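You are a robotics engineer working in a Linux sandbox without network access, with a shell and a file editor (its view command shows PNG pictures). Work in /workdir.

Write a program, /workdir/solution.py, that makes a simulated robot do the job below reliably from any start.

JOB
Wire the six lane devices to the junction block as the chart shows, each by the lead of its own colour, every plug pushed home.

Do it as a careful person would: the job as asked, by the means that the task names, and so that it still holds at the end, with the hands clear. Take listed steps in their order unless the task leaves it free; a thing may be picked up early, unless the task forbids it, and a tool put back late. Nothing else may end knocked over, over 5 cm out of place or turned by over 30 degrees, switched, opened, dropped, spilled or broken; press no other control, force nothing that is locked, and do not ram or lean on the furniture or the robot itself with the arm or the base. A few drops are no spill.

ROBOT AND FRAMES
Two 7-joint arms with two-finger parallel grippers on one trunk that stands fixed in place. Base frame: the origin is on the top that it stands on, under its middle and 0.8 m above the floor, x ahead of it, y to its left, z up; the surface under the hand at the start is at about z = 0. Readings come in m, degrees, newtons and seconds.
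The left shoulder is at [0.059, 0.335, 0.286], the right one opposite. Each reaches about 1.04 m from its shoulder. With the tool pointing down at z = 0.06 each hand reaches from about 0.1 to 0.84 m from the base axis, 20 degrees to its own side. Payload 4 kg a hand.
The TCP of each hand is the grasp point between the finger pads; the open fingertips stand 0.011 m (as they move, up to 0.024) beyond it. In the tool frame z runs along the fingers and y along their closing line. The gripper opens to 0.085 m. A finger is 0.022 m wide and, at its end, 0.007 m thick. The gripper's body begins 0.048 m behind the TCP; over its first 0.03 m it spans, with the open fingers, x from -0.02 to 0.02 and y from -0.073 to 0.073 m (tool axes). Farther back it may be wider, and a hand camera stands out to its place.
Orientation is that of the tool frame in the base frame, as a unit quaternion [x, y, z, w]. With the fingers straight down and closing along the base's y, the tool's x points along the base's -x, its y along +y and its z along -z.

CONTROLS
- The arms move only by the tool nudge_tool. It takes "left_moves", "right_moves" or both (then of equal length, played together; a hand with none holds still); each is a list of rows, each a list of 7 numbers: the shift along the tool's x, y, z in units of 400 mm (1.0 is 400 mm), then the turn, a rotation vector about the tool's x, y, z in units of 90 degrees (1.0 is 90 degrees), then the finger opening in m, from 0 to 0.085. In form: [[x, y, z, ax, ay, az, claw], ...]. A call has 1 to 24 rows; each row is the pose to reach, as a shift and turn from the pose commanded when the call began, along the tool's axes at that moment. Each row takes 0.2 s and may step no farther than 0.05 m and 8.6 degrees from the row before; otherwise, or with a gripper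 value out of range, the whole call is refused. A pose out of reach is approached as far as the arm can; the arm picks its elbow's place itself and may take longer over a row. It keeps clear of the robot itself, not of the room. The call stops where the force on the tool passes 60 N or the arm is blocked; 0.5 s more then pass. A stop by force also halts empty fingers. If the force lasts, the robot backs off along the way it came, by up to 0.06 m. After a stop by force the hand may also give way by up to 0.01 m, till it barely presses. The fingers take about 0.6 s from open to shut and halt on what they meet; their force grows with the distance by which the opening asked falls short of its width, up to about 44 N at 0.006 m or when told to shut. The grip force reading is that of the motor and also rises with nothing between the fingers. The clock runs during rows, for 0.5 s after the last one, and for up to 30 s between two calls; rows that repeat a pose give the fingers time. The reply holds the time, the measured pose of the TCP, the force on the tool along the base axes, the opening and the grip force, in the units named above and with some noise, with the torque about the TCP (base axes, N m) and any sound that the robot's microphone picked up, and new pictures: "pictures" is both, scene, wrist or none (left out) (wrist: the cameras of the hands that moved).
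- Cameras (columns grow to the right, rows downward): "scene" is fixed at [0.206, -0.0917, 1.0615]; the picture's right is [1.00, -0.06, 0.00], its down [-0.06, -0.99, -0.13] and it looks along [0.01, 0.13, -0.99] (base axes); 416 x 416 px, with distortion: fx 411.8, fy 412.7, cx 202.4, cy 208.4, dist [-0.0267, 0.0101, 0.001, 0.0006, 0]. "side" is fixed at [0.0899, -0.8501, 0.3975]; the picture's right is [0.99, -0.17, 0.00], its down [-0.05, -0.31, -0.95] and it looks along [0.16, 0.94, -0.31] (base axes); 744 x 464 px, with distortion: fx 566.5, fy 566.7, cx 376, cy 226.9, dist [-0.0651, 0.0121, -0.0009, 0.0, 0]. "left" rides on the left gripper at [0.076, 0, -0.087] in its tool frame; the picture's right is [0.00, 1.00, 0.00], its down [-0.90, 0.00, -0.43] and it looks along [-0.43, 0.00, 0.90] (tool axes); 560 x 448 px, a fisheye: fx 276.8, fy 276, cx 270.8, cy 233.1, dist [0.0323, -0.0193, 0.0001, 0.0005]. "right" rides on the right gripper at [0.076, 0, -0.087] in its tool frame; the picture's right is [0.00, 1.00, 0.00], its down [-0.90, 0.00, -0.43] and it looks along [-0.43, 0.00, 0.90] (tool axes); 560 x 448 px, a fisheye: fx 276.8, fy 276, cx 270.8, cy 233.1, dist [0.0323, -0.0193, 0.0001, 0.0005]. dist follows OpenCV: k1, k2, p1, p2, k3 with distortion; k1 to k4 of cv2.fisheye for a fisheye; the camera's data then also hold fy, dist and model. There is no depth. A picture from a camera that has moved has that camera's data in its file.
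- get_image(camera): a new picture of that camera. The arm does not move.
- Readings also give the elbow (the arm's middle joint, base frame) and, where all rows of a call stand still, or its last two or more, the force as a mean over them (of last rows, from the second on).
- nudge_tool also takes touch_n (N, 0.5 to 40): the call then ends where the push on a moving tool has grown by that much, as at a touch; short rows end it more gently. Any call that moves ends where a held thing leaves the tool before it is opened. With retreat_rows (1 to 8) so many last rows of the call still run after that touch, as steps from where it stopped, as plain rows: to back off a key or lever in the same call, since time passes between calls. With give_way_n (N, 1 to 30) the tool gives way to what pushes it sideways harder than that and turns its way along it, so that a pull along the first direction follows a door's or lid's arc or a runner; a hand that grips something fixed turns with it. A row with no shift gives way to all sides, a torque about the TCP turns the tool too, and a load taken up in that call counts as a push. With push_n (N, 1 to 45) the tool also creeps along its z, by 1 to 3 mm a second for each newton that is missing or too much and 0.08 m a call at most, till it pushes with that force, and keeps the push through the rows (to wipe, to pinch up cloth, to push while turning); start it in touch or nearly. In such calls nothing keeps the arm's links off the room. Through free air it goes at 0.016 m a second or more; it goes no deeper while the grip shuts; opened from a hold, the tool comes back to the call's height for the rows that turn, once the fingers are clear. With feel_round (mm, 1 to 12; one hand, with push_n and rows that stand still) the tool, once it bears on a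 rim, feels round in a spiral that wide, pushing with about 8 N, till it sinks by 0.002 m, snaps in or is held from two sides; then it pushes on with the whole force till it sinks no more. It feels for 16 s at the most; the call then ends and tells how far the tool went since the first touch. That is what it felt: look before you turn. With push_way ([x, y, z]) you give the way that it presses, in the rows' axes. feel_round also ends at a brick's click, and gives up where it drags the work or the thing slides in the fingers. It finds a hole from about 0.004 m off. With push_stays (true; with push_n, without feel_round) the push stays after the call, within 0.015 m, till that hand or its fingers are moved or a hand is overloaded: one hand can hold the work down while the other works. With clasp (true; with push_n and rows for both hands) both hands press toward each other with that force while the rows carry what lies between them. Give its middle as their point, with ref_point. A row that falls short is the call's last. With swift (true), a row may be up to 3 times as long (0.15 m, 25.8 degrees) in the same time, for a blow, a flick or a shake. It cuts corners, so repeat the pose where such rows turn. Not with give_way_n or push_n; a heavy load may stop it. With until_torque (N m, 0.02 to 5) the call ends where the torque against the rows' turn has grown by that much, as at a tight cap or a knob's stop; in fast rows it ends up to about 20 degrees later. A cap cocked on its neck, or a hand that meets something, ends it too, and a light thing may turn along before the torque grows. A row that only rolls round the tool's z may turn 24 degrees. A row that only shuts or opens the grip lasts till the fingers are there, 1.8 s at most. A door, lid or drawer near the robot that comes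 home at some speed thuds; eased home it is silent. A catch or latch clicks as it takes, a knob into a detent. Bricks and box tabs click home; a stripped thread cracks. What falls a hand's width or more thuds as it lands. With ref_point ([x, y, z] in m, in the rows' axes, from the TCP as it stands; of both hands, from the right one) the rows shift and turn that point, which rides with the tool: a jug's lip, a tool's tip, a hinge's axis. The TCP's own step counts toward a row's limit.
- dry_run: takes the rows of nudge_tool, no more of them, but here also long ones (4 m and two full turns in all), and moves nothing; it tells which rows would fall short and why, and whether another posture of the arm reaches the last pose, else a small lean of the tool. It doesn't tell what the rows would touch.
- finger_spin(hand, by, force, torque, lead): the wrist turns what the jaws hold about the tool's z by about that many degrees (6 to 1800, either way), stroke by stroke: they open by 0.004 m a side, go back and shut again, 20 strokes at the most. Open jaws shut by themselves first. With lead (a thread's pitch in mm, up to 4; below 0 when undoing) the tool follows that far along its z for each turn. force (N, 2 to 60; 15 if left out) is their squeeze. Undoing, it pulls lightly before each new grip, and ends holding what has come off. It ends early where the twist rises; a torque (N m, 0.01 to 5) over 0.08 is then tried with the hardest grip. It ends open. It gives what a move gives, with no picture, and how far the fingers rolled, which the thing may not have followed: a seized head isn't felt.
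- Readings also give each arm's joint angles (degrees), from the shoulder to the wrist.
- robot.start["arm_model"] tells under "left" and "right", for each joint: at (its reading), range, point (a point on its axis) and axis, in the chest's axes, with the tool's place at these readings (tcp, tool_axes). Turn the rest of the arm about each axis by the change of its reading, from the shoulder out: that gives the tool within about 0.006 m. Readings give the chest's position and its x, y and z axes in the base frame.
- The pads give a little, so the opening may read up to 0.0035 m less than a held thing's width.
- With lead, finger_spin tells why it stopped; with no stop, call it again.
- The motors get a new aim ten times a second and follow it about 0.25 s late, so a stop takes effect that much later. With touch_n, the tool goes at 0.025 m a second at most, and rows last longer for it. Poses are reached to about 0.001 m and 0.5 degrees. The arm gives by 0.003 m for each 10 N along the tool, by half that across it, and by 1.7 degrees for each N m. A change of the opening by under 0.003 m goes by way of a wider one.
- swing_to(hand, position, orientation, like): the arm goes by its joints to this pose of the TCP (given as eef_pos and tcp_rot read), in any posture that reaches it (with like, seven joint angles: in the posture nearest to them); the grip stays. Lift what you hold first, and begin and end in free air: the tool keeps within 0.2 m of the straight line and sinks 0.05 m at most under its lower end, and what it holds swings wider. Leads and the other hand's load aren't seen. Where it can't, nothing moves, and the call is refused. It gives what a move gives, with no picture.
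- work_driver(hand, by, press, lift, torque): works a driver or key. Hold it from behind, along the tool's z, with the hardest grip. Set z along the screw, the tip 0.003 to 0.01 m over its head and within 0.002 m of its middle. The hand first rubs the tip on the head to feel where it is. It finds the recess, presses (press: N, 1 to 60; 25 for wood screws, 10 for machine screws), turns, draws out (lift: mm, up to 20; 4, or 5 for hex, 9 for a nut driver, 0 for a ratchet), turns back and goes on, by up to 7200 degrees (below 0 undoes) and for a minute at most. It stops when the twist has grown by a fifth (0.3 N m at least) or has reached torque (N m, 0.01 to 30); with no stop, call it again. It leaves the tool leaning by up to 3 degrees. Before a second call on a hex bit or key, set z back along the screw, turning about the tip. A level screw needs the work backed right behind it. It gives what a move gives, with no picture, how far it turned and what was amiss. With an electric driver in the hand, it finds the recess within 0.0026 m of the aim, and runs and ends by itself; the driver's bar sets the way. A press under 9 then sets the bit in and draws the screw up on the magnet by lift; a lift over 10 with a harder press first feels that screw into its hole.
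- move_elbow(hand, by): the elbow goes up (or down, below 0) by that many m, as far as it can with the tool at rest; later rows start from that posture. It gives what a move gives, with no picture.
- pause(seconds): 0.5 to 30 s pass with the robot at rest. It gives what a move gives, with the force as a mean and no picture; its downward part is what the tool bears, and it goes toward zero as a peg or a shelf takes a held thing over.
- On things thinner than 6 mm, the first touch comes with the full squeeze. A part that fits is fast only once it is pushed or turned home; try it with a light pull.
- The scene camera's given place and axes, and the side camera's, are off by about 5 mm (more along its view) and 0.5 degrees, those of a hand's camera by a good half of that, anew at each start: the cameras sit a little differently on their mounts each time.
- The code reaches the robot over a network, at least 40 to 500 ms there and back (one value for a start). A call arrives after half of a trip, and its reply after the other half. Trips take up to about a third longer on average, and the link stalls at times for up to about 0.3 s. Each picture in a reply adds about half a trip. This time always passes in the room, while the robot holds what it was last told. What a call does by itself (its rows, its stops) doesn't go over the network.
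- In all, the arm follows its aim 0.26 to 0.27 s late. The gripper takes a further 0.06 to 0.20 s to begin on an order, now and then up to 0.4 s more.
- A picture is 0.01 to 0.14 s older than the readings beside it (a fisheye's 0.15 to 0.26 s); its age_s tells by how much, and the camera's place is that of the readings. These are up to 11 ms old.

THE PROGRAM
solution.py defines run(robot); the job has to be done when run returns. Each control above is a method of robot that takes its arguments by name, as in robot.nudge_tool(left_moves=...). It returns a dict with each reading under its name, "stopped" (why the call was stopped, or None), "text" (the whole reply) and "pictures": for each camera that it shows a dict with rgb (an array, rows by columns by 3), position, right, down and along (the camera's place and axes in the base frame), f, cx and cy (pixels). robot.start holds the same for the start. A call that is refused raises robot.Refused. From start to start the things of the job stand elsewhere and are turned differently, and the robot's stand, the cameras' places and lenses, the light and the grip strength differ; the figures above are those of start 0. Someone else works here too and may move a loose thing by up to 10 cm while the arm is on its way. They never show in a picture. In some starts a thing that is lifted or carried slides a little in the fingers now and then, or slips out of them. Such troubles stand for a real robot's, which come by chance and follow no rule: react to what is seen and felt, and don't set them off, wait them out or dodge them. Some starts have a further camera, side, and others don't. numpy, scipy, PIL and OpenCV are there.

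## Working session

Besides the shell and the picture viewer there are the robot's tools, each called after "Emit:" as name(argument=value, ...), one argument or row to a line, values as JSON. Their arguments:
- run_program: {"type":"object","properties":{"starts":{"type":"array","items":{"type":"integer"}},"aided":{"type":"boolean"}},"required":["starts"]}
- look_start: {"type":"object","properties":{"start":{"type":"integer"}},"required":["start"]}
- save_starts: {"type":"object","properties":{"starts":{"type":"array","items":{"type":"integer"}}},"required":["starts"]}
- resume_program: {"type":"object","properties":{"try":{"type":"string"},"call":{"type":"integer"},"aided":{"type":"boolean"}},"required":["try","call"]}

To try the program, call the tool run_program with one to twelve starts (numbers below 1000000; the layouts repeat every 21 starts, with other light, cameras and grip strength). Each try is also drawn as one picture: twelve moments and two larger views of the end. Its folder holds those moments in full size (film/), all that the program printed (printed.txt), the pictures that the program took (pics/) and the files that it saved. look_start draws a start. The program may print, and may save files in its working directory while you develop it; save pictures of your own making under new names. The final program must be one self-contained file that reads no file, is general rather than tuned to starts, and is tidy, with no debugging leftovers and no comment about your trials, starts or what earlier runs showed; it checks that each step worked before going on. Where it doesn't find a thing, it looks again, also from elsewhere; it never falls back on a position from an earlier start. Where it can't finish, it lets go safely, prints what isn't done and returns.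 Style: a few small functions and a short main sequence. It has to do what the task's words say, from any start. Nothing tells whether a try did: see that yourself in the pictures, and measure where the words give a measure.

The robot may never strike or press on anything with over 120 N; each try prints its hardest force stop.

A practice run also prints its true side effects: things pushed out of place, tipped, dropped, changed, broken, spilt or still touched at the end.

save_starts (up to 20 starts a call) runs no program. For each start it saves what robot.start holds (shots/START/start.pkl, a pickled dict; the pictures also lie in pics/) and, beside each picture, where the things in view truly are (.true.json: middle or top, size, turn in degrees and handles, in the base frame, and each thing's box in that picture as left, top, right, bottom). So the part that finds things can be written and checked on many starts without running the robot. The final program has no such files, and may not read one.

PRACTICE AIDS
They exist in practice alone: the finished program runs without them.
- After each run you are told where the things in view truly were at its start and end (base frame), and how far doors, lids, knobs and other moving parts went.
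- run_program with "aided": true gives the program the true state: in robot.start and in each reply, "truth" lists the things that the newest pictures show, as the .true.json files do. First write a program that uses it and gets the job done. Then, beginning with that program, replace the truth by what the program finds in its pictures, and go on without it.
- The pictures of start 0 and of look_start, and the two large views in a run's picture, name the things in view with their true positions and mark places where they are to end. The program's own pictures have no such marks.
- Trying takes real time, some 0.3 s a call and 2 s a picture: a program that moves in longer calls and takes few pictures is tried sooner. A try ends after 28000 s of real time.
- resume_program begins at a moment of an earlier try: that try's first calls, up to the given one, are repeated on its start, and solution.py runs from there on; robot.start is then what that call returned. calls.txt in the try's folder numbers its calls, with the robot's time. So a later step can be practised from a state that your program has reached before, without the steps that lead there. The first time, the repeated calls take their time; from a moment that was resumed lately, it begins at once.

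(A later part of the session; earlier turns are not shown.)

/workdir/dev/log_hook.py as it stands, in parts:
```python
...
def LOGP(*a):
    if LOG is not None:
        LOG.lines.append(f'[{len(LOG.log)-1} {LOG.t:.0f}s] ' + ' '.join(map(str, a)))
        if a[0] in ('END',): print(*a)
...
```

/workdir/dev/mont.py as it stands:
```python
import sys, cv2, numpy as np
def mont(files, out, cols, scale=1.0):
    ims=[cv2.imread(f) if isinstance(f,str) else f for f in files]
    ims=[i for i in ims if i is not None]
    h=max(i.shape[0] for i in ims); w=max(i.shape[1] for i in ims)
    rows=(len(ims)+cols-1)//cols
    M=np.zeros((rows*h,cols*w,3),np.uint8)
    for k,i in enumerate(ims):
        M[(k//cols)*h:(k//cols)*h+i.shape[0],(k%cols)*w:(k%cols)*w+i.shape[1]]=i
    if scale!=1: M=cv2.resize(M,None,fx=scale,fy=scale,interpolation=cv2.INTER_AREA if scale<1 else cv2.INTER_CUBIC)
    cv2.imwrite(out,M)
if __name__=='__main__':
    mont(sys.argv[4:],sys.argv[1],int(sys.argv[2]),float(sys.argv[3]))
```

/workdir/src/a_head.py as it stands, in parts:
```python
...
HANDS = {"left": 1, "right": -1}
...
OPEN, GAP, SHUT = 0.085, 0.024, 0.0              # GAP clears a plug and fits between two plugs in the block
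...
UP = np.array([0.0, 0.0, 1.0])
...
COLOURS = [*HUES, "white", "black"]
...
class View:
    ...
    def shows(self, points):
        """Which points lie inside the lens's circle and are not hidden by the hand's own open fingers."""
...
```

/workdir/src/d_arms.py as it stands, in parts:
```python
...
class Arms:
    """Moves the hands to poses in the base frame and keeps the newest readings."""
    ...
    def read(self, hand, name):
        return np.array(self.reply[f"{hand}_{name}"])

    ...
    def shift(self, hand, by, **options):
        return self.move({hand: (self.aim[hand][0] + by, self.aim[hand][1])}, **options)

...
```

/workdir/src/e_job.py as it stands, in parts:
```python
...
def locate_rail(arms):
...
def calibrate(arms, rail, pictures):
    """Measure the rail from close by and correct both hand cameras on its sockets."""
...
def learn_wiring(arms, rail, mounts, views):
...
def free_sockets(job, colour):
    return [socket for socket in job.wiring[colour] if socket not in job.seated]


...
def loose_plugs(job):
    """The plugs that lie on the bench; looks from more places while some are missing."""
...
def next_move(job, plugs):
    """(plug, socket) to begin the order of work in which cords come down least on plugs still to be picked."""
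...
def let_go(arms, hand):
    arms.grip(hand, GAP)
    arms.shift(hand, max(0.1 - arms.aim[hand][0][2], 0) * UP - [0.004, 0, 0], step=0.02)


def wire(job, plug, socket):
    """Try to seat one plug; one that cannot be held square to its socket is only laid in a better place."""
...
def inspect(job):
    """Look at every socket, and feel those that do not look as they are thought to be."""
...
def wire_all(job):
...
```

```bash
cd /workdir && cat src/b2_chart.py src/c_plugs.py
```

```text
def colour_costs(rgb, neutral):
    """How unlike each lead colour `rgb` is, beside something neutral in the same light."""
    tint = np.log(rgb + 25) - 0.5 * np.log(neutral + 25)
    chroma = complex(tint[0] - (tint[1] + tint[2]) / 2, 0.866 * (tint[1] - tint[2]))
    vivid = np.clip((abs(chroma) - 0.1) / 0.2, 0, 1)
    bright = np.clip((rgb.sum() / (neutral.sum() + 1) - 0.7) / 0.25, 0, 1)
    costs = {name: 1 - vivid + abs(np.angle(chroma / np.exp(1j * np.radians(hue)))) for name, hue in HUES.items()}
    costs.update(white=vivid + 1 - bright, black=vivid + bright)
    return np.array([costs[name] for name in COLOURS])


def name_colours(samples):
    """The colour names of six (rgb, neutral) samples, each name once."""
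    costs = np.array([colour_costs(*sample) for sample in samples])
    rows, names = linear_sum_assignment(costs)
    if costs[rows, names].max() > 0.9:
        raise Trouble("the colours on the chart or on the devices are not clear")
    return [COLOURS[k] for k in names]


def patch_colour(view, rail, middle, down):
    points = place(rail, grid(middle + np.array([0, 0.01, 0]), [0, -0.002, 0], down, 11, 2))
    return np.median(view.colours(points).reshape(-1, 3), 0)


def device_colours(views, rail):
    """The colour of the band at each device's foot."""
    samples = []
    for socket in DEVICES:
        clear = [view for view in views if find_hole(view, rail, socket, 0.002) is not None]
        if not clear:
            raise Trouble("a device is not in sight")
        samples.append([np.median([patch_colour(view, rail, [0, SOCKET_Y[socket], z], -0.001 * UP) for view in clear], 0)
                        for z in (0.009, 0.019)])
    return name_colours(samples)


def read_chart(chart, views, rail):
    """{colour: its two sockets, left first}; the chart's digits are matched with those on the block."""
    rows = CHART_ROW + np.outer(range(6), 0.0296 * CHART_DOWN)
    colours = name_colours([[patch_colour(chart, rail, row + [0, y, 0], 0.002 * CHART_DOWN) for y in (SWATCH_Y, PAPER_Y)]
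                            for row in rows])
    digits = [chart.colours(place(rail, grid(row + [0, DIGIT_Y + 0.016, 0] - 0.02 * CHART_DOWN,
                                             [0, -0.0005, 0], 0.0005 * CHART_DOWN, 65, 81))).mean(2) for row in rows]
    likeness = np.zeros((6, 6))
    for k, port in enumerate(PORTS):
        for view in views:
            if find_hole(view, rail, port, 0.002) is not None:
                glyph = view.colours(place(rail, grid([0, SOCKET_Y[port] + 0.0063, 0.0595], [0, -0.00035, 0], -0.00035 * UP, 37, 54)))
                matches = [cv2.matchTemplate(digit, glyph.mean(2), cv2.TM_CCOEFF_NORMED).max() for digit in digits]
                likeness[:, k] = np.maximum(likeness[:, k], matches)
    ports = linear_sum_assignment(-likeness)[1]
    DEBUG['likeness'] = likeness
    if likeness[range(6), ports].min() < 0.6:
        raise Trouble("the chart's port numbers are not clear")
    devices = dict(zip(device_colours(views, rail), DEVICES))
    return {colour: sorted([devices[colour], PORTS[port]]) for colour, port in zip(colours, ports)}


# ---------------------------------------------------------------- plugs
# A plug's pose is (x, y, z, yaw, pitch) of its body's middle; its own x runs from the boot to the pin.

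def plug_edges():
    """Samples along the edges of the body and the sides of the boot: point, way, two face normals, radius."""
    x, y, z = np.eye(3)
    edges = [(a * x + 6 * (s * y + t * z), x, s * y, t * z, 2) for a in (-12, -6, 0, 6, 12) for s in (-1, 1) for t in (-1, 1)]
    for u, v in ((y, z), (z, y)):
        edges += [(14 * s * x + 6 * t * v + a * u, u, s * x, t * v, 2) for s in (-1, 1) for t in (-1, 1)
                  for a in ((-4.5, -1.5, 1.5, 4.5) if s > 0 else (-5.8, 5.8))]
    edges += [(-a * x, s * x, 0 * x, 0 * x, 4.7 - (a - 16) * 0.16) for a in (20, 23, 26) for s in (-1, 1)]
    point, way, first, second, radius = (np.array(column, float) for column in zip(*edges))
    return point / 1000, way, first, second, radius[:, None] / 1000


EDGES = plug_edges()
TOP = grid([-0.011, -0.004, 0.008], [0.0044, 0, 0], [0, 0.004, 0], 6, 3).reshape(-1, 3)
BOOT = grid([-0.026, -0.001, 0.001], [0.002, 0, 0], [0, 0.002, 0], 3, 2).reshape(-1, 3)
ZONE = grid([-0.15, -0.09, 0], [0, 0.001, 0], [0.001, 0, 0], 181, 241)
BENCH = grid([0, 0.6, 0.012], [0, -0.002, 0], [-0.002, 0, 0], 600, 200)


def on_plugs(poses, points):
    """Points in plugs' own axes, in the base frame: one row for each pose."""
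    return np.asarray(points) @ turn(poses[:, 3], poses[:, 4]).as_matrix().transpose(0, 2, 1) + poses[:, None, :3]


def moved(pose, along, across=0.0):
    return np.r_[on_plugs(pose[None], [[along, across, 0]])[0, 0], pose[3:]]


def outline(view, poses, margin):
    """The colours `margin` inside and outside the outline of a plug at each pose, and which samples count."""
    point, way, first, second, radius = EDGES
    sight = unit(turn(poses[:, 3], poses[:, 4]).inv().apply(view.eye - poses[:, :3])[:, None] - point)
    normal = unit(np.cross(way, sight))
    normal *= np.where((normal * (first + second)).sum(-1, keepdims=True) < 0, -1, 1)
    counts = (sight * first).sum(-1) * (sight * second).sum(-1) <= 0
    return *(view.colours(on_plugs(poses, point + normal * (radius + side * margin))) for side in (-1, 1)), counts


def edge_scores(view, poses, margin):
    inside, outside, counts = outline(view, poses, margin)
    contrast = np.linalg.norm(np.sqrt(inside + 4) - np.sqrt(outside + 4), axis=-1)
    return (counts * contrast / (contrast + 1.5)).sum(1) / counts.sum(1)


def fit_plug(view, pose, spread, rounds=6, score=edge_scores):
    """The pose near `pose` whose outline lies best on the picture's edges."""
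    random, pixel = np.random.default_rng(0), np.linalg.norm(pose[:3] - view.eye) / view.picture["f"]
    best = pose
    for shrink in 0.6 ** np.arange(rounds):
        poses = np.vstack([best, best + shrink * np.asarray(spread) * random.normal(size=(120, 5))])
        scores = score(view, poses, max(1.3 * pixel, 0.6 * shrink * max(spread[:3])))
        best = poses[scores.argmax()]
    return best


def judge_body(view, pose):
    """(colour, trust from 0 to 1, colour of the ground) of the plug's body that the picture may show at this pose."""
    poses, pixel = pose[None], np.linalg.norm(pose[:3] - view.eye) / view.picture["f"]
    top = view.colours(on_plugs(poses, TOP))[0]
    _, outside, counts = outline(view, poses, 0.004)
    body, ground = np.median(top, 0), np.median(outside[counts], 0)
    costs = colour_costs(body, ground)
    apart = np.linalg.norm(np.sqrt(body) - np.sqrt(ground)) + np.clip(ground.min() - 215, 0, 20) / 10
    uneven = np.linalg.norm(np.sqrt(top) - np.sqrt(body), axis=1) / (apart + 1)
    edge = edge_scores(view, poses, 1.5 * pixel)[0]
    DEBUG['judge'] = (edge, costs.min(), apart, uneven.mean(), np.median(uneven), body, ground)
    doubts = [1.4 - costs.min(), apart - 0.7, 1.5 - 2.5 * np.median(uneven), max(1.2 - uneven.mean(), 0.75)]
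    return COLOURS[costs.argmin()], edge * np.clip(doubts, 0, 1).prod(), ground


def follow_cord(view, pose, steps):
    """Poses 6 mm apart along the cord behind a plug, and how clearly its colour shows at each, up to 1."""
    own = np.sqrt(np.median(view.colours(on_plugs(pose[None], TOP))[0], 0))
    paths, scores = np.r_[moved(pose, -0.028) - [0, 0, 0.003, 0, 0], 0][None, None], np.zeros(1)
    for _ in range(steps):
        bends = np.tile([-40, -26, -15, -6, 0, 6, 15, 26, 40], len(paths))
        paths, scores = np.repeat(paths, 9, 0), np.repeat(scores, 9)
        ends = paths[:, -1] + np.outer(bends, [0, 0, 0, 1, 0, 0])
        probes = on_plugs(ends, [[-0.006, 0, 0], [-0.006, -0.004, 0], [-0.006, 0.004, 0]])
        unlike = np.linalg.norm(np.sqrt(view.colours(probes)) - own, axis=-1)
        stands_out = unlike[:, 1:].min(1) - unlike[:, 0]
        ends[:, :3], ends[:, 5] = probes[:, 0], np.tanh((stands_out + 1 - unlike[:, 0] / 2) / 2)
        scores += np.tanh(stands_out / 2) - (bends / 25) ** 2 / (1 + abs(bends) / 40)
        keep = np.argsort(-scores)[:100]
        paths, scores = np.concatenate([paths, ends[:, None]], 1)[keep], scores[keep]
    return paths[0, 1:, :5], paths[0, 1:, 5]


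def judge_plug(view, pose):
    """The plug that may lie at this pose; it is trusted less without a dark boot and a cord behind its body."""
    colour, trust, ground = judge_body(view, pose)
    if trust > 0.2:
        boot, pin = (np.median(view.colours(on_plugs(pose[None], points))[0].max(1)) for points in (BOOT, BOOT * [-1, 1, 1]))
        cord = np.maximum(follow_cord(view, pose, 6)[1], 0).mean()
        trust *= np.clip(3.2 - 3.3 * boot / (ground.max() + 1), 0.6 * cord, 1) * np.clip(1.45 - 0.5 * boot / (pin + 1), 0.7, 1)
        trust *= min(0.7 + 0.4 * cord, 1)
    return Plug(pose, colour, trust)


def oddness(view, points):
    """How much each point of a 2 mm grid differs from the bench round it."""
    image = view.colours(points).astype(np.uint8)
    return np.linalg.norm(np.sqrt(image + 4.0) - np.sqrt(cv2.medianBlur(image, 25) + 4.0), axis=-1).astype(np.float32)


def clutter(view, points):
    """From 0 to 1: whether a cord or an edge, rather than a soft shadow, is at each point of a 1 mm grid."""
    image = np.log(view.colours(points) + 40)
    bend = cv2.GaussianBlur(image, (0, 0), 1.2) - cv2.GaussianBlur(image, (0, 0), 2.4)
    return np.clip(20 * np.linalg.norm(3 * bend - 2 * bend.mean(2, keepdims=True), axis=-1) - 1.3, 0, 1)


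def strangers(view, pose, cord):
    """The clutter in the ZONE round a plug, without the plug's own edges and these points of its own cord."""
    def cells(points):
        flat = view.eye + (points - view.eye) * (view.eye[2] - pose[2]) / (view.eye[2] - points[:, 2:])
        return np.int32(np.round(1000 * (seen_from(pose[[0, 1, 3]], flat) - ZONE[0, 0])[:, 1::-1]))

    own = np.zeros(ZONE.shape[:2], np.uint8)
    for points, radius in [(on_plugs(pose[None], EDGES[0])[0], 8), (moved(pose, 0.022)[None, :3], 8), (cord, 7)]:
        for cell in cells(points):
            cv2.circle(own, cell.tolist(), radius, 1, -1)
    cv2.fillConvexPoly(own, cv2.convexHull(cells(on_plugs(pose[None], TOP * [0.8, 0.5, 1])[0])), 0)
    points = on_plugs(pose[None], ZONE.reshape(-1, 3)).reshape(ZONE.shape)
    return np.maximum(clutter(view, points), np.float32(0.02) * ~view.shows(points)) * (1 - own)


def spots_on_bench(view, rail):
    """Places in front of the rail where something thicker than a cord stands out from the bench."""
    points = place(rail, BENCH)
    odd = cv2.GaussianBlur(cv2.morphologyEx(oddness(view, points), cv2.MORPH_OPEN, np.ones((3, 3))), (0, 0), 2.5)
    near = np.linalg.norm((points - view.eye)[..., :2], axis=-1) < 1.5 * view.eye[2]
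    peaks = (odd == maximum_filter(odd, 9)) & (odd > 0.7) & near & view.shows(points)
    peaks[:4] = False
    return points[peaks][np.argsort(-odd[peaks])[:40]]


def plug_at(view, spot):
    """The best guess at a plug lying on the bench with its body or its boot at this spot."""
    poses = np.array([[spot[0], spot[1], 0.008, yaw, 0] for yaw in range(-180, 180, 15)], float)
    shifts = np.array([[along, across, 0] for along in (-8, -4, 0, 4, 8, 18, 22) for across in (-3, 0, 3)]) / 1000
    poses = np.c_[on_plugs(poses, shifts).reshape(-1, 3), np.repeat(poses[:, 3:], len(shifts), 0)]
    dark = view.colours(on_plugs(poses, BOOT)).max(2).mean(1)
    scores = edge_scores(view, poses, 0.0025) * (1 - 0.3 * np.minimum(dark / np.percentile(dark, 75), 1))
    facing = np.cos(np.radians(poses[:, 3] - poses[scores.argmax(), 3]))
    fits = [fit_plug(view, poses[(scores * among).argmax()], [0.003, 0.003, 0, 8, 0], 5) for among in (facing > 0, facing < 0)]
    return max((judge_plug(view, pose) for pose in fits), key=lambda plug: plug.trust)
```

```bash
cd /workdir && cat src/d_arms.py src/e_job.py; cat dev/log_hook.py; cat dev/build.sh; cat /tmp/ce.py
```

```text
# ---------------------------------------------------------------- arms

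class Arms:
    """Moves the hands to poses in the base frame and keeps the newest readings."""

    def __init__(self, robot):
        self.robot, self.reply = robot, robot.start
        self.aim = {hand: self.pose(hand) for hand in HANDS}
        self.opening, self.heard = dict.fromkeys(HANDS, OPEN), set()

    def read(self, hand, name):
        return np.array(self.reply[f"{hand}_{name}"])

    def pose(self, hand):
        return self.read(hand, "eef_pos"), Rotation.from_quat(self.read(hand, "tcp_rot"))

    def way(self, hand, position, orientation):
        """The shift and the turn from the commanded pose to this one, in the tool's axes."""
        back = self.aim[hand][1].inv()
        return np.r_[back.apply(position - self.aim[hand][0]), (back * orientation).as_rotvec(degrees=True)]

    def row(self, hand, way):
        return [*map(float, way / ([0.4] * 3 + [90] * 3)), self.opening[hand]]

    def reaches(self, hand, poses):
        rows = [self.row(hand, self.way(hand, *pose)) for pose in poses]
        return "fall short" not in self.robot.dry_run(**{f"{hand}_moves": rows})["text"]

    def move(self, goals, step=0.035, rest=0, pictures="none", **options):
        """Take hands straight to {hand: (position, orientation)}; True if nothing cut the move short."""
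        ways = {hand: self.way(hand, *goal) for hand, goal in goals.items()}
        count = max(max(np.linalg.norm(way[:3]) / step, np.linalg.norm(way[3:]) / 7) for way in ways.values())
        if count > 18:
            half = {hand: ((self.aim[hand][0] + goals[hand][0]) / 2,
                           self.aim[hand][1] * Rotation.from_rotvec(way[3:] / 2, degrees=True)) for hand, way in ways.items()}
            return self.move(half, step, **options) and self.move(goals, step, rest, pictures, **options)
        shares = np.r_[np.linspace(0, 1, int(count) + 2)[1:], np.ones(rest)]
        rows = {f"{hand}_moves": [self.row(hand, share * way) for share in shares] for hand, way in ways.items()}
        self.reply = self.robot.nudge_tool(**rows, pictures=pictures, **options)
        self.heard |= {sound for sound in ("snap", "pop") if sound in str(self.reply.get("heard"))}
        done = not self.reply["stopped"] and "out of reach" not in self.reply["text"]
        self.aim.update(goals if done else {hand: self.pose(hand) for hand in goals})
        return done

    def move_exactly(self, hand, position, orientation, **options):
        for _ in range(3):
            if not self.move({hand: (position, orientation)}, rest=1, **options):
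                return False
            if np.linalg.norm(self.pose(hand)[0] - position) < 0.0018:
                break
            self.aim[hand] = self.pose(hand)
        return True

    def shift(self, hand, by, **options):
        return self.move({hand: (self.aim[hand][0] + by, self.aim[hand][1])}, **options)

    def grip(self, hand, opening):
        """Open or shut the fingers; gives the width at which they stand."""
        self.opening[hand] = opening
        self.move({hand: self.aim[hand]}, rest=1)
        return self.read(hand, "gripper_width")

    def swing(self, hand, position, orientation):
        self.reply = self.robot.swing_to(hand=hand, position=position.tolist(), orientation=orientation.as_quat().tolist(), like=POSTURE)
        self.aim[hand] = self.pose(hand)

    def unwind(self, hand):
        """An arm that has passed over its shoulder has little room left: swing it back."""
        if abs(self.read(hand, "joint angles")[0]) > 100:
            self.swing(hand, *self.aim[hand])

    def look(self, frame, x, y, z, yaw=0, lean=0):
        """[(hand, picture)] from mirrored poses in a frame that stands on the bench."""
        self.opening = dict.fromkeys(HANDS, OPEN)
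        goals = {hand: (place(frame, [x, side * y, z]), tool(frame[2] + side * yaw, lean)) for hand, side in HANDS.items()}
        self.move(goals, rest=3, pictures="wrist")
        return [(hand, self.picture(hand)) for hand in HANDS]

    def picture(self, hand):
        return self.reply["pictures"].get(hand) or self.robot.get_image(camera=hand)["pictures"][hand]


# ---------------------------------------------------------------- looking round

def locate_rail(arms):
    for x, y in [(0.35, 0.14), (0.32, 0.11), (0.36, 0.18)]:
        pictures = arms.look((0, -0.06, 0), x, y, 0.17, lean=14)
        for hand in HANDS:
            arms.unwind(hand)
        votes, rail = max((find_rail(View(picture)) for _, picture in pictures), key=lambda found: found[0])
        LOGP('rail', votes, rail)
        if votes > 7:
            return rail, pictures
    raise Trouble("the row of sockets is not in sight")


def calibrate(arms, rail, pictures):
    """Measure the rail from close by and correct both hand cameras on its sockets."""
    mounts = dict.fromkeys(HANDS, np.zeros(6))
    for aside in (0, 0.04, -0.03):
        for x, y, z, yaw, lean in [(-0.06, 0.17, 0.08, 0, 12), (-0.07, 0.2, 0.07, -25, 8),
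                                   (-0.07, 0.2, 0.07, 30, 8), (-0.05, 0.24, 0.06, 0, 0)]:
            pictures += arms.look(rail, x, y + aside, z, yaw, lean)
        for reach in (0.012, 0.003):
            rail, mounts, support = adjust(pictures, rail, mounts, reach)
        LOGP('survey', rail, mounts, support)
        if support >= 14:
            return rail, mounts, [View(picture, mounts[hand]) for hand, picture in pictures]
    raise Trouble("the sockets are not clear in the pictures")


def learn_wiring(arms, rail, mounts, views):
    homes = {hand: (place(rail, [-0.06, side * 0.18, 0.2]), tool(rail[2])) for hand, side in HANDS.items()}
    arms.move(homes)
    for hand, y in [("right", -0.2), ("left", 0.16), ("right", -0.13)]:
        arms.swing(hand, place(rail, [-0.08, y, 0.38]), tool(rail[2], 35))
        chart = View(arms.picture(hand), mounts[hand])
        arms.swing(hand, *homes[hand])
        try:
            return read_chart(chart, views, rail)
        except Trouble as trouble:
            print(f"Looking again: {trouble}.")
    raise Trouble("the chart cannot be read")


def free_sockets(job, colour):
    return [socket for socket in job.wiring[colour] if socket not in job.seated]


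def seated_pose(job, socket):
    return np.r_[place(job.rail, SOCKETS[socket] - [0.016, 0, 0]), job.rail[2], 0]


def views_from(job, x, y, z, lean):
    return [View(picture, job.mounts[hand]) for hand, picture in job.arms.look(job.rail, x, y, z, lean=lean)]


def plugs_in(job, view, spots):
    """The plugs at these spots, without those that sit in sockets."""
    taken = np.array([seated_pose(job, socket)[:3] for socket in job.seated]).reshape(-1, 3)
    taken += (taken - view.eye) * 0.022 / (view.eye[2] - SOCKET_Z)
    plugs = [plug_at(view, spot) for spot in spots if all(np.linalg.norm(taken - spot, axis=1) > 0.013)]
    return [plug for plug in plugs if plug.trust > 0.3 and all(np.linalg.norm(taken - plug.pose[:3], axis=1) > 0.013)]


def loose_plugs(job):
    """The plugs that lie on the bench; looks from more places while some are missing."""
    found, job.views = [], []
    for x, y, lean in [(-0.06, 0.18, -5), (-0.08, 0.29, -15), (-0.13, 0.12, -20), (-0.05, 0.23, 8), (-0.17, 0.15, -25)]:
        views = views_from(job, x, y, 0.2, lean)
        found += [plug for view in views for plug in plugs_in(job, view, spots_on_bench(view, job.rail))]
        job.views += views
        plugs = []
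        for plug in sorted(found, key=lambda plug: -plug.trust):
            apart = all(np.linalg.norm(plug.pose[:2] - other.pose[:2]) > 0.015 for other in plugs)
            if apart and sum(other.colour == plug.colour for other in plugs) < len(free_sockets(job, plug.colour)):
                plugs.append(plug)
        LOGP('plugs', ' '.join(f"{p.colour[:3]}({p.pose[0]*1000:.0f},{p.pose[1]*1000:.0f},{p.pose[3]:.0f}){p.trust*100:.0f}" for p in plugs))
        sure = sum(plug.trust > 0.45 for plug in plugs)
        if sure == 12 - len(job.seated) or (sure and len(job.views) == 6):
            break
    return plugs


def looks_home(job, views, colour, socket):
    """Whether a picture shows a plug right up against this socket."""
    home = seated_pose(job, socket)
    for view in views:
        if view.shows(home[:3]) and abs(view.eye[1] - home[1]) < 0.22:
            pose = fit_plug(view, home, [0.002, 0.001, 0, 2, 0])
            seen, trust, _ = judge_body(view, pose)
            clear = edge_scores(view, pose[None], 0.001)[0] > 0.62 or (seen == colour and trust > 0.45)
            LOGP('home?', socket, colour, seen, round(trust, 2), (pose - home)[[0, 1, 3]], np.array(DEBUG['judge'][:5]).round(2))
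            if clear and np.all(abs(pose - home)[:2] < [0.0016, 0.003]):
                return True
    return False


# ---------------------------------------------------------------- choosing

def socket_for(job, plug, plugs):
    """A lead's left plug goes to its left socket."""
    free = free_sockets(job, plug.colour)
    for other in plugs:
        if other is not plug and other.colour == plug.colour:
            return free[int(plug.pose[1] < other.pose[1])]
    return min(free, key=lambda socket: abs(seated_pose(job, socket)[1] - plug.pose[1]))


def cord_between(first, second):
    """Roughly where a lead lies, from pin to pin, when its plugs are at these poses."""
    ends = on_plugs(np.array([first, second]), np.array([[0.016, 0, 0], [-1, 0, 0]]))[..., :2]
    t = np.linspace(0, 1, 80)[:, None]
    for bulge in np.arange(0.05, 0.4, 0.01):
        a, b = ends[:, 0] + bulge * (ends[:, 1] - ends[:, 0])
        cord = (1 - t) ** 3 * ends[0, 0] + 3 * t * (1 - t) * ((1 - t) * a + t * b) + t ** 3 * ends[1, 0]
        if np.linalg.norm(np.diff(cord, axis=0), axis=1).sum() > 0.48:
            break
    return cord


def hindrance(job, plugs, colour, seated, loose):
    """How much a lead with its plugs at these poses would lie in the way of each loose plug."""
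    if not seated:
        return np.zeros(len(plugs))
    cord = cord_between(*(seated + loose + seated)[:2])
    out = np.min([np.linalg.norm(cord - pose[:2], axis=1) for pose in seated], 0)
    width, poses = 0.022 + 0.1 * out, np.array([plug.pose for plug in plugs])
    zones = on_plugs(poses, np.outer([-0.03, 0, 0.03], [1, 0, 0]))[:, :, None, :2]
    cover = 0.022 / width * np.exp(-(np.linalg.norm(zones - cord, axis=-1) / width) ** 2)
    own = np.array([plug.colour == colour for plug in plugs])
    cover[own, :, 45:] = 0
    cramped = np.interp(seen_from(job.rail, poses[:, :3])[:, 0], [-0.1, -0.06], [1, 4])
    close = np.interp(np.hypot(poses[:, 0] - SHOULDER[0], abs(poses[:, 1]) - SHOULDER[1]), [0.2, 0.26], [1, 0])
    dragged = 3 * np.maximum(np.linalg.norm(poses[:, :2] - seated[0][:2], axis=1) - 0.26, 0) + 0.3 * close
    return cover.max(2).mean(1) * (cramped + close) + own * dragged


def next_move(job, plugs):
    """(plug, socket) to begin the order of work in which cords come down least on plugs still to be picked."""
    sockets = [socket_for(job, plug, plugs) for plug in plugs]
    goals = [seated_pose(job, socket) for socket in sockets]
    leads = {colour: frozenset(k for k, plug in enumerate(plugs) if plug.colour == colour) for colour in COLOURS}

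    @lru_cache(None)
    def lead_costs(colour, moved):
        seated = [seated_pose(job, socket) for socket in job.wiring[colour] if socket in job.seated]
        loose = leads[colour] - moved
        costs = hindrance(job, plugs, colour, seated + [goals[k] for k in moved], [plugs[k].pose for k in loose])
        for k, mate in permutations(loose, 2):
            costs[k] += 0.3 * ((goals[k][1] > plugs[mate].pose[1]) != (plugs[k].pose[1] > plugs[mate].pose[1]))
        return costs

    @lru_cache(None)
    def costs_after(moved):
        now = sum(lead_costs(colour, moved & lead) for colour, lead in leads.items())
        return {k: now[k] + min(costs_after(moved | {k}).values(), default=0) for k in range(len(plugs)) if k not in moved}

    costs = [cost + 0.1 * np.linalg.norm(goals[k][:2] - plugs[k].pose[:2]) + 0.5 * max(job.tries[sockets[k]] - 3, 0)
             + (plugs[k].trust < 0.45) for k, cost in costs_after(frozenset()).items()]
    LOGP('costs', ' '.join(f"{p.colour[:3]}{s}:{c:.2f}" for c, p, s in zip(costs, plugs, sockets)))
    return plugs[np.argmin(costs)], sockets[np.argmin(costs)]


def grip_pose(pose, grip):
    """The tool's pose with the fingertips on both sides of a plug."""
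    orientation = tool(pose[3] + grip.flip, grip.lean)
    middle = on_plugs(pose[None], np.array([[-0.002, 0, 0]]))[0, 0]
    return middle - orientation.apply([0, 0, 0.022]) + 0.008 * abs(np.sin(np.radians(grip.lean))) * UP, orientation


def hover_pose(pose, grip, viewpoint):
    """The tool's pose that has the camera at `viewpoint` from a plug, which is then clear of the bench's glare."""
    orientation = tool(pose[3] + grip.flip, grip.lean - 15 * (-15 < grip.lean <= 0))
    eye = pose[:3] + turn(pose[3] + grip.flip).apply(viewpoint)
    return eye - orientation.apply([0.076, 0, -0.087]), orientation


def within_reach(job, hand, position, orientation):
    """Whether the arm is neither folded nor stretched at this pose, and its elbow clear of the lamp."""
    shoulder = SHOULDER * [1, HANDS[hand], 1]
    arm = position - orientation.apply([0, 0, WRIST]) - shoulder
    length, way = np.linalg.norm(arm), unit(arm)
    if not 0.255 < length < 0.69:
        return False
    along = (UPPER_ARM ** 2 - FOREARM ** 2 + length ** 2) / (2 * length)
    raised = along * way + np.sqrt(UPPER_ARM ** 2 - along ** 2) * unit(UP - way[2] * way)
    elbows = seen_from(job.rail, shoulder + Rotation.from_rotvec(np.outer([-15, -25, -35], way), degrees=True).apply(raised))
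    return np.linalg.norm(elbows - np.clip(elbows, *LAMP), axis=1).min() > 0.065


def choose_grip(job, hands, path, viewpoint=None):
    """The plainest way of holding with which one of these hands reaches the poses of a path, or None."""
    for flip, lean, hand in product((0, 180), (0, -12, 12, -24, 24, -36, 36), hands):
        grip = Grip(hand, lean, flip)
        poses = [grip_pose(pose, grip) for pose in path]
        poses.append((np.r_[poses[-1][0][:2], CARRY_Z], poses[-1][1]))
        if viewpoint:
            poses.insert(0, hover_pose(path[-1], grip, viewpoint))
        if all(within_reach(job, hand, *pose) for pose in poses) and job.arms.reaches(hand, poses):
            return grip
    return None


def choose_entries(job, view, pose, misses):
    """Ways for the fingers to come down on bare bench and get to the plug or its cord, best first; misses change the order."""
    cord, clear = follow_cord(view, pose, 18)
    busy = strangers(view, pose, cord[clear > 0.2, :3])
    footprints = {opening: sum(weight * cv2.boxFilter(busy, -1, box, normalize=False) for weight, box in [(1, size), (0.3, (47, 27))])
                  for opening, size in [(GAP, (37, 29)), (SHUT, (15, 31))]}
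    entries = [Entry([moved(pose, along / 1000), pose], GAP, 0) for along in range(-56, 57, 4)]
    entries += [Entry([moved(pose, along, across), moved(pose, along), pose], SHUT, 0)
                for along in (0.043, 0.052, 0.061) for across in np.linspace(-0.028, 0.028, 9)]
    entries += [Entry([cord[k] - [0, 0, 0.004, 0, 0]], GAP, 0.034 + 0.006 * k) for k in range(1, 15) if clear[k - 1:k + 2].min() > 0.2]

    def cost(entry):
        start = entry.path[0]
        offset = seen_from(pose[[0, 1, 3]], start[:3])
        met = footprints[entry.opening][tuple(np.round(1000 * (offset - ZONE[0, 0])[:2]).astype(int))]
        slide = np.linalg.norm(offset[:2])
        rubs = seen_from(job.rail, start[:3])[0] > -0.014 - 0.065 * abs(np.sin(np.radians(start[3] - job.rail[2])))
        effort = [35, 35, -50][misses % 3] + 200 * slide if entry.behind else 400 * slide + 20 * misses * (slide < 0.025)
        return met + effort + 1000 * rubs

    LOGP('straight', round(cost(entries[14])), 'best', [round(cost(e)) for e in sorted(entries, key=cost)[:1]], 'misses', misses)
    return sorted(entries, key=cost)


def bare_place(job, grip, near, behind):
    """The tool's pose that lays a plug, held `behind` its middle, on bare bench in easy reach close to `near`."""
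    points = place(job.rail, BENCH)
    odd = np.min([np.where(view.shows(points), np.clip(oddness(view, points) - 0.8, 0, 1), 1) for view in job.views], 0)
    cost = cv2.blur(odd, (25, 35)) + 0.5 * np.linalg.norm((points - near)[..., :2], axis=-1) + (BENCH[..., 0] > -0.075)
    cost += sum(0.2 * (np.linalg.norm((points - plug.pose[:3])[..., :2], axis=-1) < 0.05) for plug in job.plugs)
    for spot in points[::4, ::4].reshape(-1, 3)[cost[::4, ::4].argsort(None)]:
        pose = np.r_[spot[:2], 0.009, job.rail[2] - HANDS[grip.hand] * grip.flip / 6, 0]
        for lean in (0, -12, -24) if behind else (grip.lean,):
            goal = grip_pose(moved(pose, -behind), grip._replace(lean=lean))
            if within_reach(job, grip.hand, *goal) and within_reach(job, grip.hand, *grip_pose(moved(pose, -0.02), Grip(grip.hand, 0, 0))):
                return goal
    raise Trouble("there is no room to lay a plug down")


# ---------------------------------------------------------------- picking and plugging

def visit(job, hand, pose, **options):
    """Take one hand to a pose while the other waits at its own end of the rail."""
    goals = {other: (place(job.rail, [-0.05, side * 0.3, 0.17]), tool(job.rail[2], -10)) for other, side in HANDS.items()}
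    return job.arms.move({**goals, hand: pose}, **options)


def hover(job, plug, socket):
    """Bring a hand over a plug and measure it anew: (pose, hand, view), or None if it is not there."""
    pose, here = plug.pose, seen_from(job.rail, plug.pose[:3])[1]
    hands = sorted((hand for hand in HANDS if HANDS[hand] * here > -0.16), key=lambda hand: -HANDS[hand] * (here + SOCKET_Y[socket]))
    viewpoints = deque([(-0.064, 0, 0.185), (-0.06, 0.055, 0.18), (-0.06, -0.055, 0.18), (-0.11, 0, 0.17)])
    viewpoints.rotate(-(job.tries[socket] // 3))
    for _ in range(4):
        grip = choose_grip(job, hands, [pose], viewpoints[0])
        LOGP('grip', grip)
        seen = []
        if grip and visit(job, grip.hand, hover_pose(pose, grip, viewpoints[0]), rest=3):
            view = View(job.arms.picture(grip.hand), job.mounts[grip.hand])
            spots = [spot for spot in spots_on_bench(view, job.rail) if np.linalg.norm(spot[:2] - pose[:2]) < 0.04]
            seen = [judge_plug(view, fit_plug(view, pose, [0.002, 0.002, 0, 5, 0])), *plugs_in(job, view, [pose[:3], *spots])]
            seen = [other for other in seen if other.colour == plug.colour and other.trust > 0.3]
            LOGP('hover', [(p.pose.round(4).tolist(), round(float(p.trust), 2)) for p in seen])
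        if not seen:
            viewpoints.rotate(-1)
            continue
        best = max(seen, key=lambda other: other.trust - 5 * np.linalg.norm(other.pose[:2] - pose[:2]))
        before, pose = pose, fit_plug(view, best.pose, [0.001, 0.001, 0, 2, 0])
        if np.linalg.norm(pose[:2] - before[:2]) < 0.012 and np.cos(np.radians(pose[3] - before[3])) > 0.97:
            return pose, grip.hand, view
    return None


def take_hold(job, grip, entry):
    """Come down at the entry, slide along its path, brushing cords aside, and shut the fingers; True if they hold."""
    arms, hand = job.arms, grip.hand
    (position, orientation), *slides = (grip_pose(pose, grip) for pose in entry.path)
    arms.opening[hand] = entry.opening
    if not arms.move_exactly(hand, position + 0.04 * UP, orientation):
        return False
    arms.shift(hand, -0.04 * UP, touch_n=6)
    LOGP('down', arms.pose(hand)[0] - position, arms.read(hand, 'ft_force'))
    if arms.pose(hand)[0][2] > position[2] + 0.0025 + 0.003 * bool(entry.behind):
        return False
    for pose in slides:
        if np.linalg.norm(pose[0] - arms.aim[hand][0]) > 0.002:
            arms.move({hand: pose}, touch_n=5)
        if arms.opening[hand] == SHUT:
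            arms.grip(hand, GAP)
    width = arms.grip(hand, SHUT)
    LOGP('pick', arms.pose(hand)[0] - grip_pose(entry.path[-1], grip)[0], width, arms.read(hand, 'ft_force'))
    return width > 0.0006


def holds(arms, hand):
    """Whether the fingers are shut on a plug's body."""
    return abs(arms.read(hand, "gripper_width") - 0.016) < 0.0025


def carry(arms, hand, position, orientation, height=CARRY_Z):
    """Lift what the hand holds over the other plugs and bring it above this pose of the tool."""
    return (arms.shift(hand, (height - arms.aim[hand][0][2]) * UP, step=0.02)
            and arms.move({hand: (np.r_[position[:2], height], orientation)}, step=0.03))


def push_home(job, hand):
    """Push the held plug inward till it bears; True if it then stands a light pull."""
    arms, inward = job.arms, turn(job.rail[2]).apply([1.0, 0, 0])
    arms.shift(hand, 0.045 * inward, touch_n=22)
    LOGP('push', seen_from(job.rail, arms.pose(hand)[0]), arms.read(hand, "ft_force"), arms.reply.get('heard'))
    arms.move({hand: arms.pose(hand)}, rest=1)
    home, force = arms.pose(hand)[0], arms.read(hand, "ft_force")
    arms.shift(hand, -0.004 * inward, rest=2)
    fast = (arms.read(hand, "ft_force") - force) @ inward > 3 and (home - arms.pose(hand)[0]) @ inward < 0.0015
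    LOGP('pull', fast, arms.pose(hand)[0] - home, force, arms.read(hand, "ft_force"), arms.reply.get('heard'))
    if fast:
        arms.shift(hand, 0.0055 * inward, rest=1)
    return fast


def plug_in(job, hand, socket):
    """Carry the plug just taken from the bench to its socket; True if it snaps in there and holds."""
    arms = job.arms
    before, orientation = place(job.rail, SOCKETS[socket] + [-0.046, 0, arms.pose(hand)[0][2] - 0.0075]), tool(job.rail[2])
    if not carry(arms, hand, before, orientation):
        return False
    for feel in (False, True):
        if not (arms.move_exactly(hand, before, orientation, step=0.012) and holds(arms, hand)):
            return False
        job.arms.robot.get_image(camera=hand)   # LOGP
        arms.heard.discard("snap")
        if feel:
            arms.move({hand: arms.aim[hand]}, rest=4, push_n=18, push_way=[-1, 0, 0], feel_round=6)
            arms.aim[hand] = arms.pose(hand)
        if push_home(job, hand) and "snap" in arms.heard:
            return True
    arms.move({hand: (before, orientation)}, step=0.01)
    return False


def lay_down(job, grip, pose, socket, behind):
    """Put the plug that lay at `pose` where it is easier to take, drawing it out backwards if it is held by its cord."""
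    arms, hand = job.arms, grip.hand
    position, orientation = bare_place(job, grip, (2 * pose[:3] + seated_pose(job, socket)[:3]) / 3, behind)
    LOGP('lay down', position, behind)
    if behind:
        arms.shift(hand, 0.04 * UP + 0.03 * unit(arms.aim[hand][0] - pose[:3]), touch_n=5)
    carry(arms, hand, position, orientation, CARRY_Z + behind / 2)
    if behind: job.arms.robot.get_image(camera=hand)   # LOGP
    arms.shift(hand, (position[2] - arms.aim[hand][0][2]) * UP, touch_n=4)


def let_go(arms, hand):
    arms.grip(hand, GAP)
    arms.shift(hand, max(0.1 - arms.aim[hand][0][2], 0) * UP - [0.004, 0, 0], step=0.02)


def wire(job, plug, socket):
    """Try to seat one plug; one that cannot be held square to its socket is only laid in a better place."""
    arms, found = job.arms, hover(job, plug, socket)
    if found is None:
        return
    pose, hand, view = found
    entries = choose_entries(job, view, pose, job.misses[socket])[:8]
    entry, grip = next(((entry, grip) for entry in entries if (grip := choose_grip(job, [hand], entry.path))), (None, None))
    if grip is None:
        return
    LOGP('entry', seen_from(pose[[0, 1, 3]], entry.path[0][:3])[:2].round(3), entry.opening, 'behind', round(entry.behind, 3), grip)
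    job.misses[socket] += 1
    if take_hold(job, grip, entry):
        square = holds(arms, hand) and not (entry.behind or grip.lean or grip.flip)
        behind = entry.behind or 0.025 * (not holds(arms, hand))
        if square and within_reach(job, hand, *grip_pose(seated_pose(job, socket), grip)) and plug_in(job, hand, socket):
            job.seated.add(socket)
        elif arms.read(hand, "gripper_width") > 0.0006:
            lay_down(job, grip, pose, socket, behind)
        job.misses[socket] = 0
    let_go(arms, hand)


def feels_home(job, socket):
    """Take hold of whatever sits in a socket, push it home and try it."""
    arms, hand = job.arms, "left" if SOCKET_Y[socket] > 0 else "right"
    position, orientation = grip_pose(moved(seated_pose(job, socket), -0.003), Grip(hand, 0, 0))
    arms.opening[hand] = GAP
    visit(job, hand, (position + 0.06 * UP - [0.006, 0, 0], orientation))
    fast = (arms.move_exactly(hand, position + 0.025 * UP, orientation) and arms.shift(hand, -0.025 * UP, touch_n=5)
            and arms.grip(hand, SHUT) > 0.013 and push_home(job, hand))
    let_go(arms, hand)
    LOGP('FELT', socket, fast)
    return fast


def inspect(job):
    """Look at every socket, and feel those that do not look as they are thought to be."""
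    job.arms.heard.discard("pop")
    views = views_from(job, -0.04, 0.17, 0.15, 0)
    for colour, sockets in job.wiring.items():
        for socket in sockets:
            if looks_home(job, views, colour, socket) != (socket in job.seated):
                (job.seated.add if feels_home(job, socket) else job.seated.discard)(socket)


def wire_all(job):
    for _ in range(30):
        job.plugs = loose_plugs(job)
        if job.plugs:
            plug, socket = next_move(job, job.plugs)
            LOGP('>>>', plug.colour, socket)
            wire(job, plug, socket)
            job.tries[socket] += 1
            if socket not in job.seated: LOGP('MISS')
        if "pop" in job.arms.heard or len(job.seated) == 12 or not job.plugs:
            inspect(job)
        if len(job.seated) == 12 and "pop" not in job.arms.heard:
            return
        if not job.plugs: return


def run(robot):
    arms = Arms(robot)
    rail, mounts, views = calibrate(arms, *locate_rail(arms))
    wiring = learn_wiring(arms, rail, mounts, views)
    LOGP(wiring)
    job = SimpleNamespace(arms=arms, rail=rail, mounts=mounts, wiring=wiring, seated=set(), tries=Counter(), misses=Counter(), views=[], plugs=[])
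    wire_all(job)
    arms.look(rail, -0.06, 0.18, 0.2)
    LOGP('END', len(job.seated), sum(job.tries.values()))


import pickle as _pk, time as _tm
np.set_printoptions(precision=4, suppress=True, linewidth=200)
class _Log:
    def __init__(s, robot):
        s._r = robot; s.start = robot.start; s.Refused = robot.Refused; s.log = [('start', {}, robot.start)]; s.t = 0; s.lines = []
    def __getattr__(s, name):
        f = getattr(s._r, name)
        def call(**k):
            o = f(**k); s.t = o.get('t', s.t)
            small = dict(o); small['pictures'] = {h: {**p, 'rgb': cv2.imencode('.png', p['rgb'])[1]} for h, p in o.get('pictures', {}).items()}
            s.log.append((name, k, small))
            if o.get('heard') not in (None, 'snap'): LOGP('HEARD', o['heard'])
            if o.get('stopped') and 'sank' not in o['stopped']: LOGP('STOP', o['stopped'])
            if name != 'dry_run' and 'out of reach' in o['text']: LOGP('REACH', [l for l in o['text'].split('\n') if 'reach' in l])
            if name == 'dry_run' and 'fall short' in o['text']: LOGP('DRY', o['text'][:200])
            return o
        return call
LOG = None
def LOGP(*a):
    if LOG is not None:
        LOG.lines.append(f'[{len(LOG.log)-1} {LOG.t:.0f}s] ' + ' '.join(map(str, a)))
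        if a[0] in ('END',): print(*a)
_run = run
def run(robot):
    global LOG
    LOG = r = _Log(robot); t = _tm.time()
    try: _run(r)
    finally:
        _pk.dump(r.log, open('log.pkl', 'wb')); open('trace.txt', 'w').write('\n'.join(r.lines) + '\n'); print('real time', round(_tm.time() - t), 'cpu', round(_tm.process_time()))
#!/bin/sh
cd /workdir; cat src/a_head.py src/b_rail.py src/b2_chart.py src/c_plugs.py src/d_arms.py src/e_job.py dev/log_hook.py > solution.py; python3 -c "import solution" && wc -l solution.py
import sys; sys.path.insert(0,'/workdir/dev')
from off import *
from ent import hovers
for run in sys.argv[1:]:
    for i,v,pose,job in hovers(run):
        out=[]
        for m in range(3):
            e=choose_entries(job,v,pose,m)[0]; o=seen_from(pose[[0,1,3]],e.path[0][:3])[:2]*1000
            out.append(f"{'cord' if e.behind else 'gap' if e.opening else 'shut'}({o[0]:.0f},{o[1]:.0f})")
        if out[0] not in('gap(0,0)','gap(-0,0)','gap(0,-0)','gap(-0,-0)'): print(run[-2:],i,*out)
```

```bash
cd /workdir && cat dev/off.py dev/ent.py dev/tr.sh; ls runs; time python3 /tmp/ce.py runs/011_start44 runs/011_start47 runs/011_start52 2>&1 | tail -50
```

```text
import sys,re,time; sys.path.insert(0,'/workdir/dev'); sys.path.insert(0,'/workdir')
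import solution
from solution import *
from pics import load
from mont import mont
array=np.array
W={'yellow':[0,4],'blue':[1,6],'red':[2,3],'white':[5,9],'green':[8,10],'black':[7,11]}
def setup(run):
    log=load(run); T=open(f'/workdir/runs/{run}/trace.txt').read().split('\n')
    m=[re.search(r'survey \[(.*?)\] (\{.*\})',l) for l in T if 'survey' in l][-1]; rail=np.array(m[1].split(),float); mounts=eval(m[2])
    return log,T,SimpleNamespace(rail=rail,mounts=mounts,wiring=W,seated=set(),tries=Counter(),misses=Counter(),views=[],plugs=[])
def verbose(on=True): solution.LOGP=(lambda *a:print('   ',*a)) if on else (lambda *a:None)
import sys; sys.path.insert(0,'/workdir/dev')
from off import *
def hovers(run):
    log,T,job=setup(run)
    for l in T:
        m=re.match(r'\[(\d+) \d+s\] hover (\[\(.*)',l)
        if m:
            i=int(m[1]); pose=np.array(max(eval(m[2],{'np':np}),key=lambda p:p[1])[0]); (h,p),=log[i][2]['pictures'].items()
            yield i,View(p,job.mounts[h]),pose,job
if __name__=='__main__':
  for run in sys.argv[1:]:
    for i,v,pose,job in hovers(run):
        print(i,[tuple(np.round(choose_entry(job,v,pose,a),3).tolist()) for a in (0,1)])
#!/bin/sh
# compact trace
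for r in "$@"; do echo "== $r"; grep -v -e ' costs ' -e 'pull True' -e 'lean=0, flip=0' -e ' hover \[(' -e ' push \[.*snap' -e ' survey ' -e "{'yellow" -e ' rail ' -e 'entry \[0. 0.\] 0.024 met 0.0 straight 0.0' -e 'home? [0-9]* \([a-z]*\) \1 0\.[5-9]' ${NOPLUGS:+-e ' plugs '} /workdir/runs/$r/trace.txt | sed 's/stopped in row [0-9]* //; s/; the commanded pose.*//; s/the force on the tool changed by as much as was asked/touch/' | cut -c1-230; done
003_start4
004_start4
005_start4
006_start0
006_start12
006_start16
006_start19
006_start8
006_start9
007_start4
008_start21
008_start25
010_start42
010_start46
011_start43
011_start44
011_start45
011_start47
011_start48
011_start49
011_start50
011_start51
011_start52
011_start53
012_start45
Traceback (most recent call last):
  File "/tmp/ce.py", line 5, in <module>
    for i,v,pose,job in hovers(run):
                        ~~~~~~^^^^^
  File "/workdir/dev/ent.py", line 4, in hovers
    log,T,job=setup(run)
              ~~~~~^^^^^
  File "/workdir/dev/off.py", line 9, in setup
    log=load(run); T=open(f'/workdir/runs/{run}/trace.txt').read().split('\n')
  File "/workdir/dev/pics.py", line 5, in load
    log=pickle.load(open(f'/workdir/runs/{run}/log.pkl','rb'))
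                    ~~~~^^^^^^^^^^^^^^^^^^^^^^^^^^^^^^^^^^^^^
FileNotFoundError: [Errno 2] No such file or directory: '/workdir/runs/runs/011_start44/log.pkl'
real	0m1.244s
user	0m1.202s
sys	0m0.145s
```

```bash
cd /workdir && time python3 /tmp/ce.py 011_start44 011_start47 011_start52 010_start42 2>&1 | tail -70
```

```text
44 29 gap(8,0) gap(28,0) gap(28,0)
44 46 gap(16,0) gap(28,-0) cord(-70,2)
44 90 gap(-32,-0) gap(-32,-0) cord(-40,0)
44 102 gap(24,-0) gap(28,-0) cord(-40,0)
44 142 gap(-8,-0) gap(-28,-0) cord(-40,0)
44 207 shut(43,14) shut(43,14) cord(-58,-1)
44 216 cord(-115,-10) cord(-115,-10) cord(-115,-10)
47 58 shut(43,-7) shut(43,-7) cord(-88,1)
47 98 gap(16,-0) gap(28,-0) gap(28,-0)
47 115 gap(-48,-0) gap(-48,-0) gap(-48,-0)
47 153 gap(-8,-0) gap(-28,0) cord(-40,0)
47 169 gap(4,0) gap(4,0) shut(43,-28)
47 189 cord(-64,-4) cord(-64,-4) cord(-64,-4)
47 221 gap(-48,-0) gap(-48,-0) gap(-48,-0)
47 231 gap(20,0) gap(28,0) cord(-52,0)
47 247 gap(-52,-0) gap(-52,-0) gap(-52,-0)
47 260 gap(24,0) gap(28,0) gap(28,0)
52 196 shut(43,7) shut(43,7) shut(43,7)
52 234 gap(-8,0) gap(-8,0) gap(-8,0)
42 44 gap(36,0) gap(36,0) cord(-94,-0)
42 135 shut(43,-7) shut(43,-7) cord(-94,-0)
42 154 shut(43,21) shut(43,21) cord(-46,-1)
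42 185 gap(-8,0) gap(-28,0) cord(-40,-0)
42 201 shut(43,21) shut(43,21) shut(43,21)
real	0m29.316s
user	0m27.638s
sys	0m0.320s
```

```bash
cd /workdir && python3 - <<'E'
s=open('src/e_job.py').read()
i=s.index('def wire_all(job):')
s=s[:i]+'''def wire_all(job):
    for _ in range(40):
        job.plugs = loose_plugs(job)
        if job.plugs:
            plug, socket = next_move(job, job.plugs)
            LOGP('>>>', plug.colour, socket)
            wire(job, plug, socket)
            job.tries[socket] += 1
            if socket not in job.seated: LOGP('MISS')
        if "pop" in job.arms.heard or len(job.seated) == 12 or not job.plugs:
            inspect(job)
        if len(job.seated) == 12 and "pop" not in job.arms.heard:
            return
        if not job.plugs: return   # LOGP


def clear_hands(arms):
    """Set down whatever is still held and raise both hands."""
    for hand in HANDS:
        if arms.opening[hand] == SHUT:
            arms.shift(hand, (0.023 - arms.aim[hand][0][2]) * UP, touch_n=4)
            let_go(arms, hand)
        arms.shift(hand, max(0.2 - arms.aim[hand][0][2], 0) * UP)


def run(robot):
    arms = Arms(robot)
    job = SimpleNamespace(arms=arms, wiring={}, seated=set(), tries=Counter(), misses=Counter())
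    try:
        job.rail, job.mounts, views = calibrate(arms, *locate_rail(arms))
        job.wiring = learn_wiring(arms, job.rail, job.mounts, views)
        LOGP(job.wiring)
        wire_all(job)
    except (Trouble, robot.Refused) as trouble:
        print(f"Giving up: {trouble}.")
    clear_hands(arms)
    LOGP('END', len(job.seated), sum(job.tries.values()))
    unfinished = [colour for colour in COLOURS if colour not in job.wiring or free_sockets(job, colour)]
    print(f"Not done: the {', '.join(unfinished)} lead(s)." if unfinished else "All six leads are wired as the chart shows.")
'''
open('src/e_job.py','w').write(s)
E
sh dev/build.sh
```

```text
933 solution.py
```

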